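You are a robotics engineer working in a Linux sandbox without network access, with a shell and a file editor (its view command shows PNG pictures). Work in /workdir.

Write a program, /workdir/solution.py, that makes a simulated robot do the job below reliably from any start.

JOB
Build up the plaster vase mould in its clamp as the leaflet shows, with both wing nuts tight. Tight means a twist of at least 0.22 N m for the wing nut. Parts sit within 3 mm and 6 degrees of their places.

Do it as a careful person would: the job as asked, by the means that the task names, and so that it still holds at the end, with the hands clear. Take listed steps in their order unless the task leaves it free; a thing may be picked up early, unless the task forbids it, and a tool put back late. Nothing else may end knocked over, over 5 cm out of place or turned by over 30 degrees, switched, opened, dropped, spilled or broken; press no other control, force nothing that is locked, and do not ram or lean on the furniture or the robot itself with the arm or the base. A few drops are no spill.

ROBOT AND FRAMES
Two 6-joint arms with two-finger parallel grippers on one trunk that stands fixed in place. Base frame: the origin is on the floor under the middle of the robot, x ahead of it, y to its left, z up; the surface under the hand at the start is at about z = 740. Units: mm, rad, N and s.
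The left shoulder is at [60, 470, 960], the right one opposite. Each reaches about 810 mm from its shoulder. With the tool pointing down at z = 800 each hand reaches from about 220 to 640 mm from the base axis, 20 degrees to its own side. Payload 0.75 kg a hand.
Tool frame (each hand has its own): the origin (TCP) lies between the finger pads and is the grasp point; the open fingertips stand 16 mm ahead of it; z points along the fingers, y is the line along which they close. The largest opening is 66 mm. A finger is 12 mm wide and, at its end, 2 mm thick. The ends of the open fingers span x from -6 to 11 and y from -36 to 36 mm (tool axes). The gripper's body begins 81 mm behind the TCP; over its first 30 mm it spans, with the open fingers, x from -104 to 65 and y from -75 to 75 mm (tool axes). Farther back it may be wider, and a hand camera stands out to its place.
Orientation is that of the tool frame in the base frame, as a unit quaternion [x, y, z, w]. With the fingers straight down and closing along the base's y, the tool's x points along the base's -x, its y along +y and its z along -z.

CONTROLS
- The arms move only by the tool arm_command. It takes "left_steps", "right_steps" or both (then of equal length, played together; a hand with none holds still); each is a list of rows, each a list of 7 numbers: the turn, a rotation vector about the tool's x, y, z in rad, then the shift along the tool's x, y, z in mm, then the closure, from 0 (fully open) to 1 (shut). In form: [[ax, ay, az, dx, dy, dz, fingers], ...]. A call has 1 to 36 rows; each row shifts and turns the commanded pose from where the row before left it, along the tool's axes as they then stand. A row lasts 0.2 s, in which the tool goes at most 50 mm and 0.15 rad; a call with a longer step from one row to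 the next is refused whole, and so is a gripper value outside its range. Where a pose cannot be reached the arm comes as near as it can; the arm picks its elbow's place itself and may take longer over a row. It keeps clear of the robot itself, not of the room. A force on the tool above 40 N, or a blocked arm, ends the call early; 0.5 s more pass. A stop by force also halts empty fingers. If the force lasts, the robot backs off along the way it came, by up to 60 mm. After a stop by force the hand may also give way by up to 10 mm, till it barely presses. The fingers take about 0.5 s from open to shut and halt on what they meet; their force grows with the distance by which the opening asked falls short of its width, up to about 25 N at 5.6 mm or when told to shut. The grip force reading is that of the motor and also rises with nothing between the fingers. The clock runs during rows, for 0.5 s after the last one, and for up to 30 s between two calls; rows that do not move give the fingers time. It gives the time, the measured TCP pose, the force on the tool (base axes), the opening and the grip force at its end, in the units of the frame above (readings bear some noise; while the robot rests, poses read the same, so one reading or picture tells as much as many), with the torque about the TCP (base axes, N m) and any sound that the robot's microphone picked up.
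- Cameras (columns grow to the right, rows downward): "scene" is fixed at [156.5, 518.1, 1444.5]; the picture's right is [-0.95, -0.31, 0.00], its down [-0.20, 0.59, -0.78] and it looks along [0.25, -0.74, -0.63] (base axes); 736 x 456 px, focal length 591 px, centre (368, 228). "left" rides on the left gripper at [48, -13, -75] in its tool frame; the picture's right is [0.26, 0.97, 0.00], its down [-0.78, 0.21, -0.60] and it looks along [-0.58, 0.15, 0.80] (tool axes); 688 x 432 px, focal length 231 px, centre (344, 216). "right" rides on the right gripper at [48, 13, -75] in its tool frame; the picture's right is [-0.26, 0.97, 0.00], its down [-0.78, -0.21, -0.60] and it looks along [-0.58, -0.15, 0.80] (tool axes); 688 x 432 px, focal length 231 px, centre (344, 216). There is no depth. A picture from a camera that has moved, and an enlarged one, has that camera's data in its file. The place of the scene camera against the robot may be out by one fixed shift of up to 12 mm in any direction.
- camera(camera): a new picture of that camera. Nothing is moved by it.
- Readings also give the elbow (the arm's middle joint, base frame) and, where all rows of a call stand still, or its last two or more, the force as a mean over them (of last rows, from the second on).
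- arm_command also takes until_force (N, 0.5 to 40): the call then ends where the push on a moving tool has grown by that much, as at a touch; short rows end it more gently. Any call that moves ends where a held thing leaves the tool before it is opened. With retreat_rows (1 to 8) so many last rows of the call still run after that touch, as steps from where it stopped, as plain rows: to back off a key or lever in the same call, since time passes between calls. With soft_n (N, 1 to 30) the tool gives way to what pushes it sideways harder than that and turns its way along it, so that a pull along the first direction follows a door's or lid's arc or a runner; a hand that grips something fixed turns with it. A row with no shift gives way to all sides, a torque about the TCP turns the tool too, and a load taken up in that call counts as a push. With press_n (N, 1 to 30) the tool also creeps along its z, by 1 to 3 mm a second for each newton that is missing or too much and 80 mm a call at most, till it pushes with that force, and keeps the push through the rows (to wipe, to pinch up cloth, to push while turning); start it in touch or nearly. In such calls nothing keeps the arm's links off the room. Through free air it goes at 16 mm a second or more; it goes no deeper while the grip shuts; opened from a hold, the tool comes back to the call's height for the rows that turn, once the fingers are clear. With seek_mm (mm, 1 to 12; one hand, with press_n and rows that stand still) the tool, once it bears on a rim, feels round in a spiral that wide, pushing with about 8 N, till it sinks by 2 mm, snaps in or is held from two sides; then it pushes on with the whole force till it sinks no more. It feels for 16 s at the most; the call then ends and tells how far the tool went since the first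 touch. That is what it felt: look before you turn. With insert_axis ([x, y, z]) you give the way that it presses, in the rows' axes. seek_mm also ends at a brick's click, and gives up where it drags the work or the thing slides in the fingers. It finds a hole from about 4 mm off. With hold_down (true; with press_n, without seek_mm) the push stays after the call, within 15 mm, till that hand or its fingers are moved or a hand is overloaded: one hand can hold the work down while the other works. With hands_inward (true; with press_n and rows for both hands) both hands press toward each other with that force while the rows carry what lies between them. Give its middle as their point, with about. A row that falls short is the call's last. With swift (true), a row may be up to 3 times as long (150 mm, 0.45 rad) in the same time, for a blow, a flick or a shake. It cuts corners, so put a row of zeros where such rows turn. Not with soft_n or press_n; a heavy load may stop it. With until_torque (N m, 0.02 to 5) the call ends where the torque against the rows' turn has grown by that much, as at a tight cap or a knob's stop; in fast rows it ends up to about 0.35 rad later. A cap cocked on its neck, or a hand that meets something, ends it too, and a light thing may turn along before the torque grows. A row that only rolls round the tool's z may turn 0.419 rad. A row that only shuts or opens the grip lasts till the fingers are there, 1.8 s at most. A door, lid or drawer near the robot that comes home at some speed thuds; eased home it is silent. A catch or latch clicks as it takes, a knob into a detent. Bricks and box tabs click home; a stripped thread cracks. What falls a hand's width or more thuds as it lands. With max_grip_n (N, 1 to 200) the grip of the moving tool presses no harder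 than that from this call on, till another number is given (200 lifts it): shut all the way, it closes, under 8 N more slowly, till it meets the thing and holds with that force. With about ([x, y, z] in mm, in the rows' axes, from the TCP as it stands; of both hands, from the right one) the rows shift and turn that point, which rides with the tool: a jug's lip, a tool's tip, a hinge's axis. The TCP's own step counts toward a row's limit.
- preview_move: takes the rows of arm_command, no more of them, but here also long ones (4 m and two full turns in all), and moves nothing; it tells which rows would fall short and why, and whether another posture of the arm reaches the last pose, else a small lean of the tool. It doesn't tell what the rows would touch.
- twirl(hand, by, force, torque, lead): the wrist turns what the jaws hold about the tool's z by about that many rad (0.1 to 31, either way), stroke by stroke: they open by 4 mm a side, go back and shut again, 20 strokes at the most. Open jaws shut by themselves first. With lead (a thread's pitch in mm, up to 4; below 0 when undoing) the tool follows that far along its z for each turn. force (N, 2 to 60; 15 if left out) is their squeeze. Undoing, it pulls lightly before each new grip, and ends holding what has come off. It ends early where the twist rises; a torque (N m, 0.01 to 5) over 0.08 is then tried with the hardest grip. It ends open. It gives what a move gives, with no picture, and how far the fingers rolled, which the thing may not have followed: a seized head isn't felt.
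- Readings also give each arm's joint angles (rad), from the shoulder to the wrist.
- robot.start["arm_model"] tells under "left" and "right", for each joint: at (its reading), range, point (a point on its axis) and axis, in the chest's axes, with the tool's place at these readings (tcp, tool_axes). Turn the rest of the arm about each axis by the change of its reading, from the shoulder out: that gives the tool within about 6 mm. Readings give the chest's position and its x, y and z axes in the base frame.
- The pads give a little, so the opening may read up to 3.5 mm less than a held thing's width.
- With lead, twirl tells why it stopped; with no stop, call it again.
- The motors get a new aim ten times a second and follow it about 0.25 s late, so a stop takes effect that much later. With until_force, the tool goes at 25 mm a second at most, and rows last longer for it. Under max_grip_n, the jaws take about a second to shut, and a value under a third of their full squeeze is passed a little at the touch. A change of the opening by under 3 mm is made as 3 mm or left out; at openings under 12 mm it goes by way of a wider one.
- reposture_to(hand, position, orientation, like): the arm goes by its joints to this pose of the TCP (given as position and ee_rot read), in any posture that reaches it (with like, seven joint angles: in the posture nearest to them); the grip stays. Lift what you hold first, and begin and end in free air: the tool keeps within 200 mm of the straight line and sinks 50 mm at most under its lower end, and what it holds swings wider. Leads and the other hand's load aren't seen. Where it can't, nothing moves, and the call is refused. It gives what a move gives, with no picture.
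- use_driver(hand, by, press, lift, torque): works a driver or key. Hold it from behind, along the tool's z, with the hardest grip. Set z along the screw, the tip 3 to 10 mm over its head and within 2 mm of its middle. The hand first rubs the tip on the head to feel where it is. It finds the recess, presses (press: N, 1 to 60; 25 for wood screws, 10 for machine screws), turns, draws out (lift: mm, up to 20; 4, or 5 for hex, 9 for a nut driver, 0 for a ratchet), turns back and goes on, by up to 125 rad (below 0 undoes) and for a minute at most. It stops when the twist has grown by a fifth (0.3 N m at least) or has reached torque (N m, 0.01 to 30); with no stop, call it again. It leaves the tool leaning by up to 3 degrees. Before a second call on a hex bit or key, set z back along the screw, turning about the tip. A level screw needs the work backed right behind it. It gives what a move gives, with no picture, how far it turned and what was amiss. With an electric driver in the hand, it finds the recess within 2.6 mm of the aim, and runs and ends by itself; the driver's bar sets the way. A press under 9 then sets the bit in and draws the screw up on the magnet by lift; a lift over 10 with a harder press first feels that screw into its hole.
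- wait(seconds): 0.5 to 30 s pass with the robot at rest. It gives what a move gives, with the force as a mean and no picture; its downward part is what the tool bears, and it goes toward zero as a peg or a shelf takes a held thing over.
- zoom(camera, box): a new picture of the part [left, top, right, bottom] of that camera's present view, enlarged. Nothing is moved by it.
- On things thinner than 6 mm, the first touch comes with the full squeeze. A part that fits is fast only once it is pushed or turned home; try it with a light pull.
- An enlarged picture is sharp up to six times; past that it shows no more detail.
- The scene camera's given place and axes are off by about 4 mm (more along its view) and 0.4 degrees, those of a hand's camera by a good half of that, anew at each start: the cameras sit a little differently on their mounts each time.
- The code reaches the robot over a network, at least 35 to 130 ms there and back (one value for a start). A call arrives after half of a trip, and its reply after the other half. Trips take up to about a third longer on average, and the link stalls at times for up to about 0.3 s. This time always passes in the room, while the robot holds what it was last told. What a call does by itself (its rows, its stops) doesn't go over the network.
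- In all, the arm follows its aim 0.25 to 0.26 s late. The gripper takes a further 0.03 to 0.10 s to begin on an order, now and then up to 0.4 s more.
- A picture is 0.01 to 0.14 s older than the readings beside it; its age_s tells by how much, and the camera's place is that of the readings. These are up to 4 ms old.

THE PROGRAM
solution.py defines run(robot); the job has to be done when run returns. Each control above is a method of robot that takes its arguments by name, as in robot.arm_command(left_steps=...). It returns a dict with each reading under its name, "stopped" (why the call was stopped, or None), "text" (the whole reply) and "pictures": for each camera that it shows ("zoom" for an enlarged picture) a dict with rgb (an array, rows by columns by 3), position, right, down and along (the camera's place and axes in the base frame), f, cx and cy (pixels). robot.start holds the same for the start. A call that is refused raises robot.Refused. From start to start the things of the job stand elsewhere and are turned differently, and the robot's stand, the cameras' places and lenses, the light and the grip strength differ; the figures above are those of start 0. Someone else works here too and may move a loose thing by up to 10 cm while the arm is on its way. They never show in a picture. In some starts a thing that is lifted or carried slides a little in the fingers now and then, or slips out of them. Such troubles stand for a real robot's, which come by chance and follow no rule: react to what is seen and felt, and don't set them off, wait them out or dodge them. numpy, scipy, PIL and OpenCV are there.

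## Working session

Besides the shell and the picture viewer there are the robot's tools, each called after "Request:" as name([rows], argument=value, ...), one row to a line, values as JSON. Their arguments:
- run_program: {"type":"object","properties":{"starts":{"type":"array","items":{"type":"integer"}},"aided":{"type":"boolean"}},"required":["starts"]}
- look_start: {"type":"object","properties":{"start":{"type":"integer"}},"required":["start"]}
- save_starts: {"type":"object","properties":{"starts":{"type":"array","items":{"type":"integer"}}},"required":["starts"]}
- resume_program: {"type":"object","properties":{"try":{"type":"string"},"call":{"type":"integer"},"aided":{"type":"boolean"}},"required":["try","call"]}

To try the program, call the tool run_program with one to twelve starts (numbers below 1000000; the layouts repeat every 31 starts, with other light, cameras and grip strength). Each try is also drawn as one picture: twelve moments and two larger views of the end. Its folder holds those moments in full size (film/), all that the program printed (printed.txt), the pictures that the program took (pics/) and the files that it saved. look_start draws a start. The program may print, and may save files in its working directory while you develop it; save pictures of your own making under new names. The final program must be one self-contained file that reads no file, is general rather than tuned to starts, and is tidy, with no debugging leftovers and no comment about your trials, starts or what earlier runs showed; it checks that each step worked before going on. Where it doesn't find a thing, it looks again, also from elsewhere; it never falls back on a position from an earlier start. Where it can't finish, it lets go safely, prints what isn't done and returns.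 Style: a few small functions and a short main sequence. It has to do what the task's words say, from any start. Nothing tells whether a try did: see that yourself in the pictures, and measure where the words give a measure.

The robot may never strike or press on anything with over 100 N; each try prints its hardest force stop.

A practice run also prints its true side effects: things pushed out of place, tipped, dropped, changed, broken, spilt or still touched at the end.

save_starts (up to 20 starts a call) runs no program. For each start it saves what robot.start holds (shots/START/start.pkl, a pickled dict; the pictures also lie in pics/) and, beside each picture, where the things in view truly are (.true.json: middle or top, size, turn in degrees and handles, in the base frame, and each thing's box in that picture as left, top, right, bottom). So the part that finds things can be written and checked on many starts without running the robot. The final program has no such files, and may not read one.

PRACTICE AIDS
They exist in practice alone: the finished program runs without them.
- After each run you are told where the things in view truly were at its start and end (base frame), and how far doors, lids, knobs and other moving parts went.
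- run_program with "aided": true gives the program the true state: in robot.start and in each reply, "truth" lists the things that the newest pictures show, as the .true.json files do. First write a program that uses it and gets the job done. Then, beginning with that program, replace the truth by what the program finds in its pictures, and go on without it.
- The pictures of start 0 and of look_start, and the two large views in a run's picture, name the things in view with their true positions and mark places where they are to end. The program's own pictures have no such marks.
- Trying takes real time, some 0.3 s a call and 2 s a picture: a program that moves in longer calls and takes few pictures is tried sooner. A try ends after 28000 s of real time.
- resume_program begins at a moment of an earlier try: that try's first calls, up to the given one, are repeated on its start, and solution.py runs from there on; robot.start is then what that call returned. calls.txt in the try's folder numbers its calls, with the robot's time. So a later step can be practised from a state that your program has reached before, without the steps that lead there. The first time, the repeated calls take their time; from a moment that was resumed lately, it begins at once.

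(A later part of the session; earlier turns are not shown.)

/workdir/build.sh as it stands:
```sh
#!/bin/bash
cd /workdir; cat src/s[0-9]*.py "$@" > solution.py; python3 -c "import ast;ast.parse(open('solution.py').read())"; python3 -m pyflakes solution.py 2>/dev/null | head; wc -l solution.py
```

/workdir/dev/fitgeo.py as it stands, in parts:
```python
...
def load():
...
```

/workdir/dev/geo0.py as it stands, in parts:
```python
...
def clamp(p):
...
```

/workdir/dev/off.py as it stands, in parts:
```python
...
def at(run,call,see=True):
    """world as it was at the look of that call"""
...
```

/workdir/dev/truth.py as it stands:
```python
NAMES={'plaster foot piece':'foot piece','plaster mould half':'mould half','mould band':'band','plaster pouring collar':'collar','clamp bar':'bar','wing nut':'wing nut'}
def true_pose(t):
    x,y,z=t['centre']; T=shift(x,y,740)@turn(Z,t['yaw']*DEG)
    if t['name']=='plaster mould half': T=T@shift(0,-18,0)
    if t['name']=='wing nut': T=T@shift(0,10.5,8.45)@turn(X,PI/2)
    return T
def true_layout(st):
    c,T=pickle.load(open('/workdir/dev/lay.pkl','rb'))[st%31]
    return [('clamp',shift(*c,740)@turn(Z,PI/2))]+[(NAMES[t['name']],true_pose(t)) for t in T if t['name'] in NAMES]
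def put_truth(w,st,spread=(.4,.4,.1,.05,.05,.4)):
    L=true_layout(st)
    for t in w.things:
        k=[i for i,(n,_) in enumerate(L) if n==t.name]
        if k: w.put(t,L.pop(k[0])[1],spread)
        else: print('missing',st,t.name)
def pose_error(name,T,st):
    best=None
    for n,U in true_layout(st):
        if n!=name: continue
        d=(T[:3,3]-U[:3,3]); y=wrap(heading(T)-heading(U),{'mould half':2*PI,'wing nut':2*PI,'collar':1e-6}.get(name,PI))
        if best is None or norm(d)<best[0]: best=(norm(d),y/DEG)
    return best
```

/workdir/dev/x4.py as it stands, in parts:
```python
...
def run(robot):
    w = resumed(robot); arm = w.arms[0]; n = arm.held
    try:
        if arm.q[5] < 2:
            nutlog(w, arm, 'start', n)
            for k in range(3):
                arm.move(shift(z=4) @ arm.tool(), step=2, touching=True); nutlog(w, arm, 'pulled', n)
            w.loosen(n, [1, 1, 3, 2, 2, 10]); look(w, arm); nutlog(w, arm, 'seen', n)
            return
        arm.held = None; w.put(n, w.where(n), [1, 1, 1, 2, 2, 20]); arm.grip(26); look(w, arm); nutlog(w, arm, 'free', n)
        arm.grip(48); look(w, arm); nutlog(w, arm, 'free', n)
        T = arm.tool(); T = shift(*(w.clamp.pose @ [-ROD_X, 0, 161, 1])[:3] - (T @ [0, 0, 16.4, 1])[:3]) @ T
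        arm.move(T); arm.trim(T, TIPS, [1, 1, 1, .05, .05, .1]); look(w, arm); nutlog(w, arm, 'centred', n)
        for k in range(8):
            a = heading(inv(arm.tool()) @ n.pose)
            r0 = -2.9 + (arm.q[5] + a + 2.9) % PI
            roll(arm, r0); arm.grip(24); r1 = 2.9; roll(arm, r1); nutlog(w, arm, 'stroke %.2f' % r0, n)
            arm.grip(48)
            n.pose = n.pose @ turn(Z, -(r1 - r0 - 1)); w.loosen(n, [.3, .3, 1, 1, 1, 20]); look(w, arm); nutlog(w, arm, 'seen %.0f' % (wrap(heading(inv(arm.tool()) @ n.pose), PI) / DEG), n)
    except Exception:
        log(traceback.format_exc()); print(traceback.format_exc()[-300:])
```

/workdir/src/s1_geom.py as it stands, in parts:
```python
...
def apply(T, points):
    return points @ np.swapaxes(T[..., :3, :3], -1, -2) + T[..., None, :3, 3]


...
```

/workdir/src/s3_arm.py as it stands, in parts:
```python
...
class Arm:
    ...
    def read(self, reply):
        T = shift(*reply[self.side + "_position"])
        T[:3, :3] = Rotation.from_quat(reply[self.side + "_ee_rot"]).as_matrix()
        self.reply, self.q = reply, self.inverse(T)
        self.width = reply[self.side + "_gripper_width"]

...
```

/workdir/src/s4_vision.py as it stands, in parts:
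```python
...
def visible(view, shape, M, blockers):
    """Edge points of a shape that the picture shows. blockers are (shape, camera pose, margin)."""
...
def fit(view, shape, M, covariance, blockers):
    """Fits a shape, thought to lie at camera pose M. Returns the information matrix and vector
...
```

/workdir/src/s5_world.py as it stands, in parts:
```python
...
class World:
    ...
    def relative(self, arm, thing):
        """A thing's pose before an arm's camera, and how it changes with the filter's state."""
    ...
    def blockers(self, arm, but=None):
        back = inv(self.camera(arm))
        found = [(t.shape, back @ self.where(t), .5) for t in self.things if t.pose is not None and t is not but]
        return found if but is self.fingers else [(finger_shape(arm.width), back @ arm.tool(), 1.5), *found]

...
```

View /tmp/c.png

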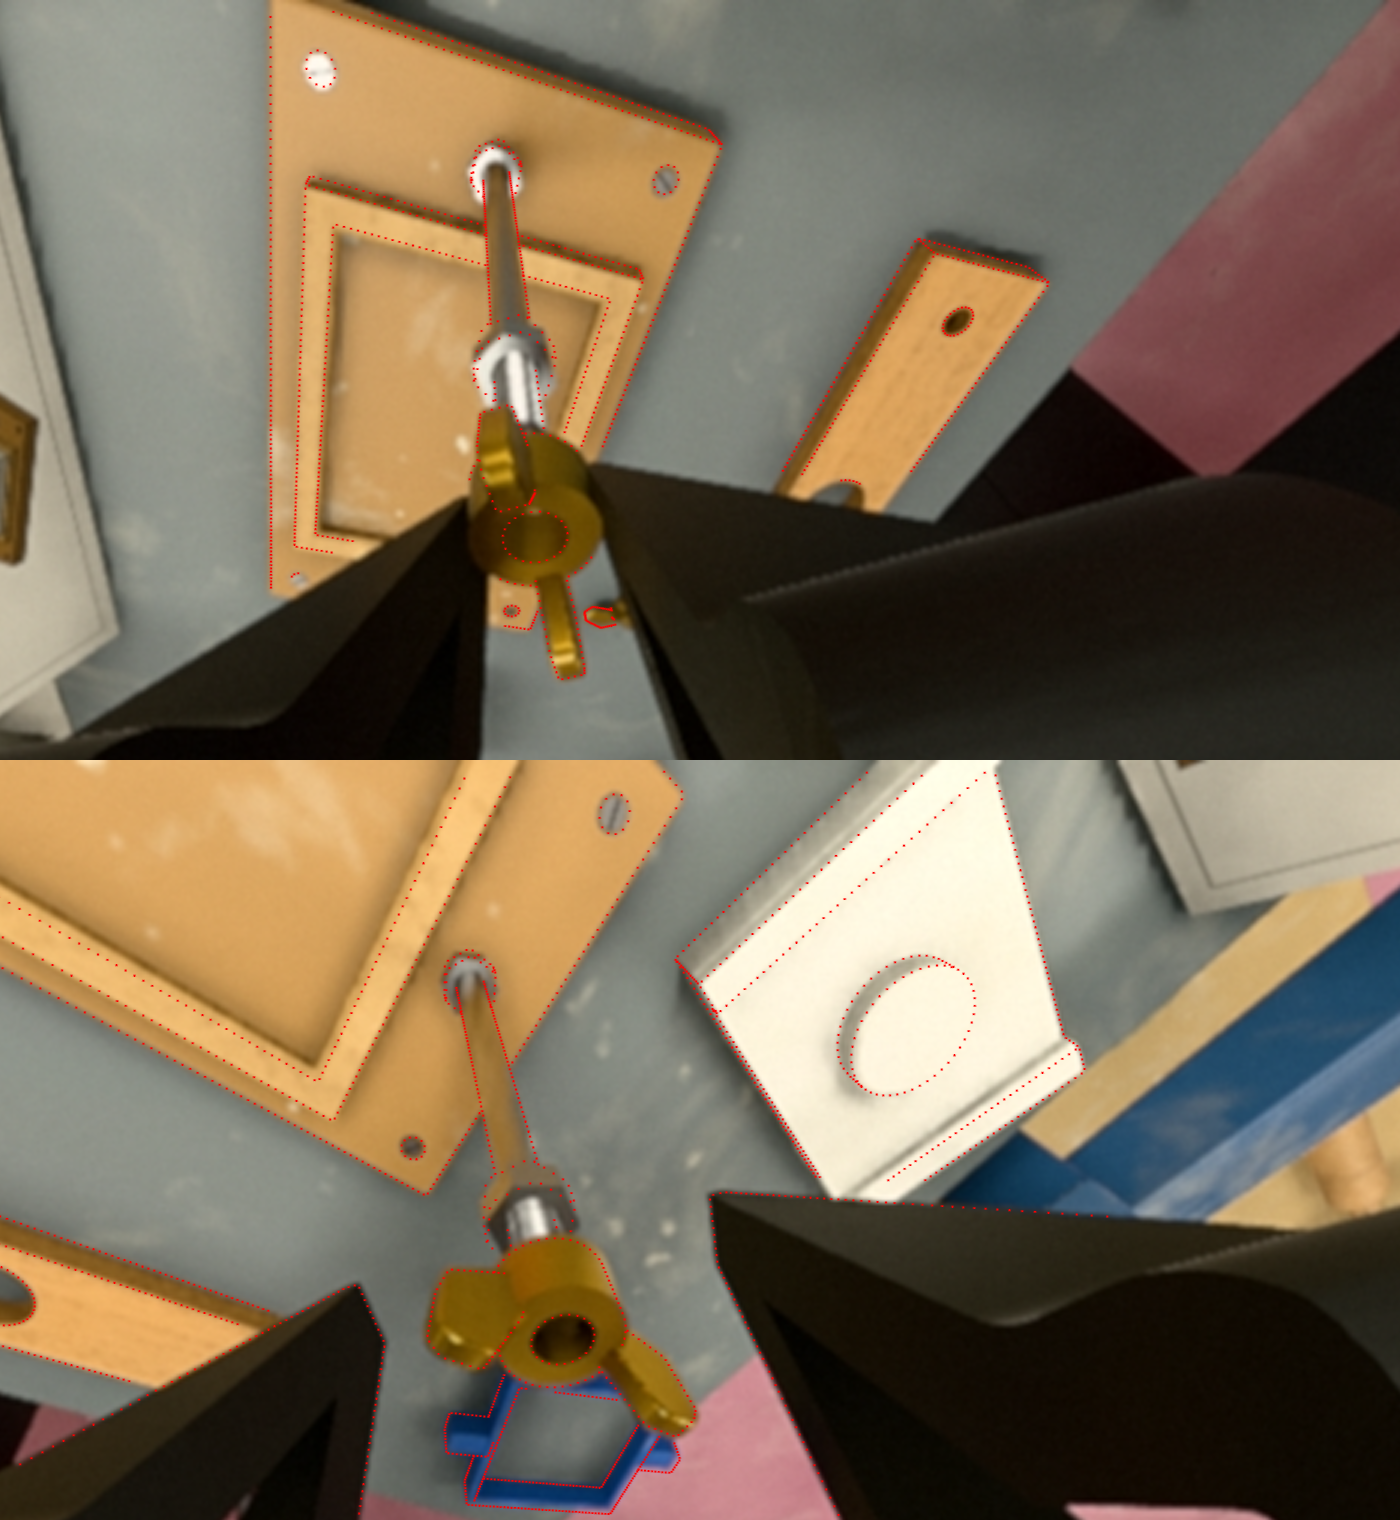

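```bash
cd /workdir; export OMP_NUM_THREADS=1; python3 - <<'E'
import json,glob
f=sorted(glob.glob('/workdir/shots/*/pics/*right.true.json'))[0]
seen=set()
for f in sorted(glob.glob('/workdir/shots/*/pics/*.true.json'))[:12]:
    j=json.load(open(f)); j=j if isinstance(j,list) else j.get('things',j)
    for t in j:
        if t['name'] not in seen and ('plaster' in t['name'] or 'nut' in t['name'] or 'mould' in t['name'] or 'bar' in t['name']): seen.add(t['name']); print({k:v for k,v in t.items() if k!='box'})
E
cat > dev/bias.py <<'E'
exec(open('/workdir/dev/off.py').read())
import collections
R=collections.defaultdict(list)
files=[f for r in sys.argv[2:] for f in sorted(glob.glob(f'/workdir/runs/{r}*/ov/*.pic'))]
for f in files[int(sys.argv[1])::2]:
    run=f.split('/')[3]; c=int(f[-7:-4]); st=int(run.split('start')[1])
    w,arm,pic=at(run,c,False)
    if w.clamp.pose is None: continue
    L=true_layout(st); cov=np.diag(np.array([3,3,3,.015,.015,.015])**2)
    M=w.relative(arm,w.clamp)[0]; r=fit(arm.view,w.clamp.shape,M,cov,w.blockers(arm,w.clamp))
    if r is None or r[3]<.8: continue
    H=r[0]; cam=L[0][1]@inv(r[2])
    if len(visible(arm.view,w.clamp.shape,r[2],w.blockers(arm,w.clamp)))<450: continue
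    for t in w.things[1:]:
        if t.pose is None or t.holder: continue
        P=L[0][1]@inv(w.clamp.pose)@t.pose
        U=min((U for n,U in L if n==t.name),key=lambda U:norm((U-P)[:3,3]))
        if norm((U-P)[:3,3])>4 or abs(U[2,:3]-P[2,:3]).max()>.1: continue
        M=w.relative(arm,t)[0]; root=np.diag([3,3,3,.02,.02,.02])
        g=fit(arm.view,t.shape,M,root**2,w.blockers(arm,t))
        if g is None or g[3]<.85: continue
        if len(visible(arm.view,t.shape,g[2],w.blockers(arm,t)))<.2*len(t.shape.points): continue
        a=apply(g[2],t.shape.middle[None])[0]; b=apply(inv(cam)@U,t.shape.middle[None])[0]
        R[t.name].append((norm(b),100*(norm(a)/norm(b)-1),st))
pickle.dump(dict(R),open(f'/tmp/bias{sys.argv[1]}.pkl','wb'))
E
cat > dev/bias2.py <<'E'
import pickle,numpy as np
A,B=(pickle.load(open(f'/tmp/bias{i}.pkl','rb')) for i in (0,1))
for n in A:
    r=np.array(A[n]+B.get(n,[])); s=n.ljust(12)
    for lo,hi in ((0,180),(180,260),(260,340),(340,600)):
        m=(r[:,0]>lo)&(r[:,0]<=hi)
        s+=' | %3d %5.2f +-%4.2f'%(m.sum(),np.median(r[m,1]),r[m,1].std()) if m.any() else ' |'+' '*17
    print(s)
E
time (python3 dev/bias.py 0 011 014 015 & python3 dev/bias.py 1 011 014 015; wait); python3 dev/bias2.py
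```

```text
{'name': 'plaster foot piece', 'centre': [536.0, -338.0, 754.0], 'size': [112.0, 80.0, 29.0], 'yaw': -92.0, 'tilt': 0, 'foot_top_z': [740.0, 769.0]}
{'name': 'plaster mould half', 'centre': [522.0, 110.0, 780.0], 'size': [88.0, 44.0, 80.0], 'yaw': -50.0, 'tilt': 0, 'foot_top_z': [740.0, 820.0]}
{'name': 'mould band', 'centre': [322.0, -350.0, 748.0], 'size': [91.0, 122.0, 16.0], 'yaw': 98.0, 'tilt': 0, 'foot_top_z': [740.0, 756.0]}
{'name': 'plaster pouring collar', 'centre': [341.0, 78.0, 754.0], 'size': [54.0, 54.0, 29.0], 'yaw': 76.0, 'tilt': 0, 'foot_top_z': [740.0, 769.0]}
{'name': 'clamp bar', 'centre': [258.0, -137.0, 747.0], 'size': [200.0, 46.0, 14.0], 'yaw': -95.0, 'tilt': 0, 'foot_top_z': [740.0, 754.0]}
{'name': 'wing nut', 'centre': [332.0, 0.0, 748.0], 'size': [39.0, 17.0, 21.0], 'yaw': 118.0, 'tilt': 90, 'foot_top_z': [740.0, 757.0]}
{'name': 'mould leaflet', 'centre': [695.0, -187.0, 873.0], 'size': [420.0, 193.0, 265.0], 'yaw': -91.0, 'tilt': 0, 'foot_top_z': [740.0, 1005.0]}
bar          |   2 -0.39 +-0.18 |  14  0.49 +-0.69 |   7  1.59 +-1.31 |   2  1.06 +-0.38
wing nut     |   9  0.28 +-1.17 |   1 -0.30 +-0.00 |                  |                 
band         |   5  0.40 +-0.55 |   9 -1.09 +-0.73 |                  |                 
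foot piece   |                  |   1  0.73 +-0.00 |   1 -0.53 +-0.00 |   2 -0.82 +-0.09
mould half   |                  |                  |   2  0.34 +-1.28 |   3 -0.78 +-0.09
collar       |                  |                  |   1 -0.12 +-0.00 |   3 -0.33 +-0.31
real	0m44.792s
user	1m22.983s
sys	0m2.424s
```

```bash
cd /workdir; sed -i 's/if arm.q\[5\] < 2:/if arm.q[5] > -1.2:/; s/for k in range(8):/for k in range(5):/' dev/x4.py; ./build.sh dev/harness.py dev/state.py dev/x4.py
```

```text
1320 solution.py
```

Request:
resume_program(try="015_start3", call=76, aided=true)

```text
start 3: the program ran to its end; ended at 246 s after 31 calls; force stops 0; side effects: none; picture: runs/018_start3/film.png
truly, at the start (base frame, mm): plaster foot piece middle [553.0, -277.0, 754.0], turned -102.0 degrees; plaster mould half middle [548.0, 121.0, 780.0], turned -98.0 degrees; plaster mould half middle [465.0, 127.0, 780.0], turned 103.0 degrees; mould band middle [340.0, -315.0, 748.0], turned 19.0 degrees; plaster pouring collar middle [303.0, 187.0, 754.0], turned 4.0 degrees; clamp bar middle [317.0, -76.0, 747.0], turned -87.0 degrees; wing nut middle [311.0, 128.0, 748.0], turned 9.0 degrees; wing nut middle [383.0, 6.0, 748.0], turned 59.0 degrees; firing rod middle [405.0, 261.0, 763.0], turned 0.0 degrees; drilled post middle [545.0, 300.0, 838.0], turned -90.0 degrees; firing rod middle [405.0, 301.0, 763.0], turned 0.0 degrees; firing rod middle [405.0, 341.0, 763.0], turned 0.0 degrees; rod rest middle [450.0, 300.0, 753.0], turned -90.0 degrees; square foot middle [470.0, 460.0, 759.0], turned -90.0 degrees; mould leaflet middle [722.0, -130.0, 873.0], turned -90.0 degrees
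truly, at the end (base frame, mm): plaster foot piece middle [553.0, -277.0, 754.0], turned -102.0 degrees; plaster mould half middle [548.0, 121.0, 780.0], turned -98.0 degrees; plaster mould half middle [465.0, 127.0, 780.0], turned 103.0 degrees; mould band middle [340.0, -315.0, 748.0], turned 19.0 degrees; plaster pouring collar middle [303.0, 187.0, 754.0], turned 4.0 degrees; clamp bar middle [317.0, -76.0, 747.0], turned -87.0 degrees; wing nut middle [490.0, -162.0, 907.0], turned 82.0 degrees; wing nut middle [383.0, 6.0, 748.0], turned 59.0 degrees; mould leaflet middle [722.0, -130.0, 873.0], turned -90.0 degrees; firing rod middle [405.0, 341.0, 763.0], turned 0.0 degrees; firing rod middle [405.0, 301.0, 763.0], turned 0.0 degrees; firing rod middle [405.0, 261.0, 763.0], turned 0.0 degrees; square foot middle [470.0, 460.0, 759.0], turned -90.0 degrees; drilled post middle [545.0, 300.0, 838.0], turned -90.0 degrees; rod rest middle [450.0, 300.0, 753.0], turned -90.0 degrees
```

Request:
resume_program(try="015_start3", call=77, aided=true)

```text
start 3: the program ran to its end; ended at 200 s after 4 calls; force stops 0; side effects: mould nut is still touched; picture: runs/019_start3/film.png
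truly, at the start (base frame, mm): plaster foot piece middle [553.0, -277.0, 754.0], turned -102.0 degrees; plaster mould half middle [548.0, 121.0, 780.0], turned -98.0 degrees; plaster mould half middle [465.0, 127.0, 780.0], turned 103.0 degrees; mould band middle [340.0, -315.0, 748.0], turned 19.0 degrees; plaster pouring collar middle [303.0, 187.0, 754.0], turned 4.0 degrees; clamp bar middle [317.0, -76.0, 747.0], turned -87.0 degrees; wing nut middle [311.0, 128.0, 748.0], turned 9.0 degrees; wing nut middle [383.0, 6.0, 748.0], turned 59.0 degrees; firing rod middle [405.0, 261.0, 763.0], turned 0.0 degrees; drilled post middle [545.0, 300.0, 838.0], turned -90.0 degrees; firing rod middle [405.0, 301.0, 763.0], turned 0.0 degrees; firing rod middle [405.0, 341.0, 763.0], turned 0.0 degrees; rod rest middle [450.0, 300.0, 753.0], turned -90.0 degrees; square foot middle [470.0, 460.0, 759.0], turned -90.0 degrees; mould leaflet middle [722.0, -130.0, 873.0], turned -90.0 degrees
truly, at the end (base frame, mm): plaster foot piece middle [553.0, -277.0, 754.0], turned -102.0 degrees; plaster mould half middle [548.0, 121.0, 780.0], turned -98.0 degrees; plaster mould half middle [465.0, 127.0, 780.0], turned 103.0 degrees; mould band middle [340.0, -315.0, 748.0], turned 19.0 degrees; plaster pouring collar middle [303.0, 187.0, 754.0], turned 4.0 degrees; clamp bar middle [317.0, -76.0, 747.0], turned -87.0 degrees; wing nut middle [490.0, -162.0, 910.0], turned -98.0 degrees; wing nut middle [383.0, 6.0, 748.0], turned 59.0 degrees; mould leaflet middle [722.0, -130.0, 873.0], turned -90.0 degrees; firing rod middle [405.0, 341.0, 763.0], turned 0.0 degrees; firing rod middle [405.0, 301.0, 763.0], turned 0.0 degrees; firing rod middle [405.0, 261.0, 763.0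], turned 0.0 degrees; square foot middle [470.0, 460.0, 759.0], turned -90.0 degrees; drilled post middle [545.0, 300.0, 838.0], turned -90.0 degrees; rod rest middle [450.0, 300.0, 753.0], turned -90.0 degrees
```

```bash
cd /workdir; grep -E "NUT|TEXT|STOP" runs/018_start3/log.txt | cut -c1-150;  grep -E "NUT|TEXT|STOP" runs/019_start3/log.txt | cut -c1-150
```

```text
 78 NUT free [ -80.4    0.6  158.9    0.    -0.5 -144.5] F [ 1.6 -0.4  4.2] Tq [-7. 13.  4.] w 25.8 roll -1.63 -1.64
 80 NUT free [ -80.5    0.6  159.    -0.3   -0.5 -144.5] F [2.1 0.8 2.6] Tq [-3. 19.  4.] w 47.8 roll -1.63 -1.64
 82 NUT centred [ -80.5    0.6  158.9   -0.3   -0.6 -144.5] F [-8.9 -4.6 -2.4] Tq [ 15. -17. -11.] w 47.8 roll -1.64 -1.64
 85 NUT stroke -1.74 [ -80.5    0.6  158.9   -0.3   -0.6 -144.5] F [-7.7 -3.6  0.2] Tq [ 13. -18.  -3.] w 24.1 roll 2.89 2.90
 87 NUT seen -41 [-81.6   0.7 157.1   0.6  -0.2  -7.8] F [-2.   0.4  1.1] Tq [-10.   9.   1.] w 48.1 roll 2.89 2.90
 90 NUT stroke -0.97 [-81.6   0.7 157.1   0.6  -0.2  -7.8] F [0.9 0.9 3.1] Tq [-2. 18.  7.] w 24.1 roll 2.89 2.90
 92 NUT seen -42 [-82.    0.8 156.1   0.2  -1.5 173. ] F [0.4 0.4 1.7] Tq [-10.  12.   8.] w 48.1 roll 2.89 2.90
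 95 NUT stroke -0.98 [-82.    0.8 156.1   0.2  -1.5 173. ] F [1.6 1.8 3.5] Tq [-7. 20.  9.] w 24.9 roll 2.89 2.90
 97 NUT seen -38 [-82.2   0.8 155.5   1.1   0.4 -11.3] F [0.  0.9 0.9] Tq [-7.  8.  6.] w 48.1 roll 2.89 2.90
100 NUT stroke -0.91 [-82.2   0.8 155.5   1.1   0.4 -11.3] F [-3.  -1.   2.1] Tq [ 1. -8.  4.] w 24.4 roll 2.89 2.90
102 NUT seen -44 [-82.2   0.9 154.6   0.2  -1.6 174.7] F [-3.9 -2.6 -0.7] Tq [ 8. -6. -2.] w 48.4 roll 2.90 2.90
105 NUT stroke -1.01 [-82.2   0.9 154.6   0.2  -1.6 174.7] F [-10.   -3.3  -1.2] Tq [  4. -14.   4.] w 23.8 roll 2.89 2.90
107 NUT seen -41 [-82.2   0.9 154.1   0.9   0.3  -8. ] F [-4.5 -2.3  0.1] Tq [ 0. 12.  4.] w 47.8 roll 2.90 2.90
 76 NUT start [-81.   -0.3 159.3  -0.1   0.2 164.9] F [8.2 4.1 2.3] Tq [-9. 22. 10.] w 15.7 roll -0.83 -0.83
 77 NUT pulled [-81.2  -0.  159.6   0.2   0.3 164.7] F [ 12.2   9.5 -17.8] Tq [ 30. -36.  -3.] w 15.7 roll -0.83 -0.83
 78 NUT pulled [-81.1   0.1 159.7   0.1   0.4 164.7] F [ 17.4  11.3 -15.1] Tq [13. -6.  2.] w 15.7 roll -0.83 -0.82
 79 NUT pulled [-81.2   0.1 159.7   0.1   0.4 164.7] F [ 15.1   9.1 -17.9] Tq [ 15. -25.  -9.] w 15.7 roll -0.83 -0.82
 80 NUT seen [-81.   -0.  158.5   0.   -0.1 171.9] F [ 15.1   9.1 -17.9] Tq [ 15. -25.  -9.] w 15.7 roll -0.83 -0.82
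```

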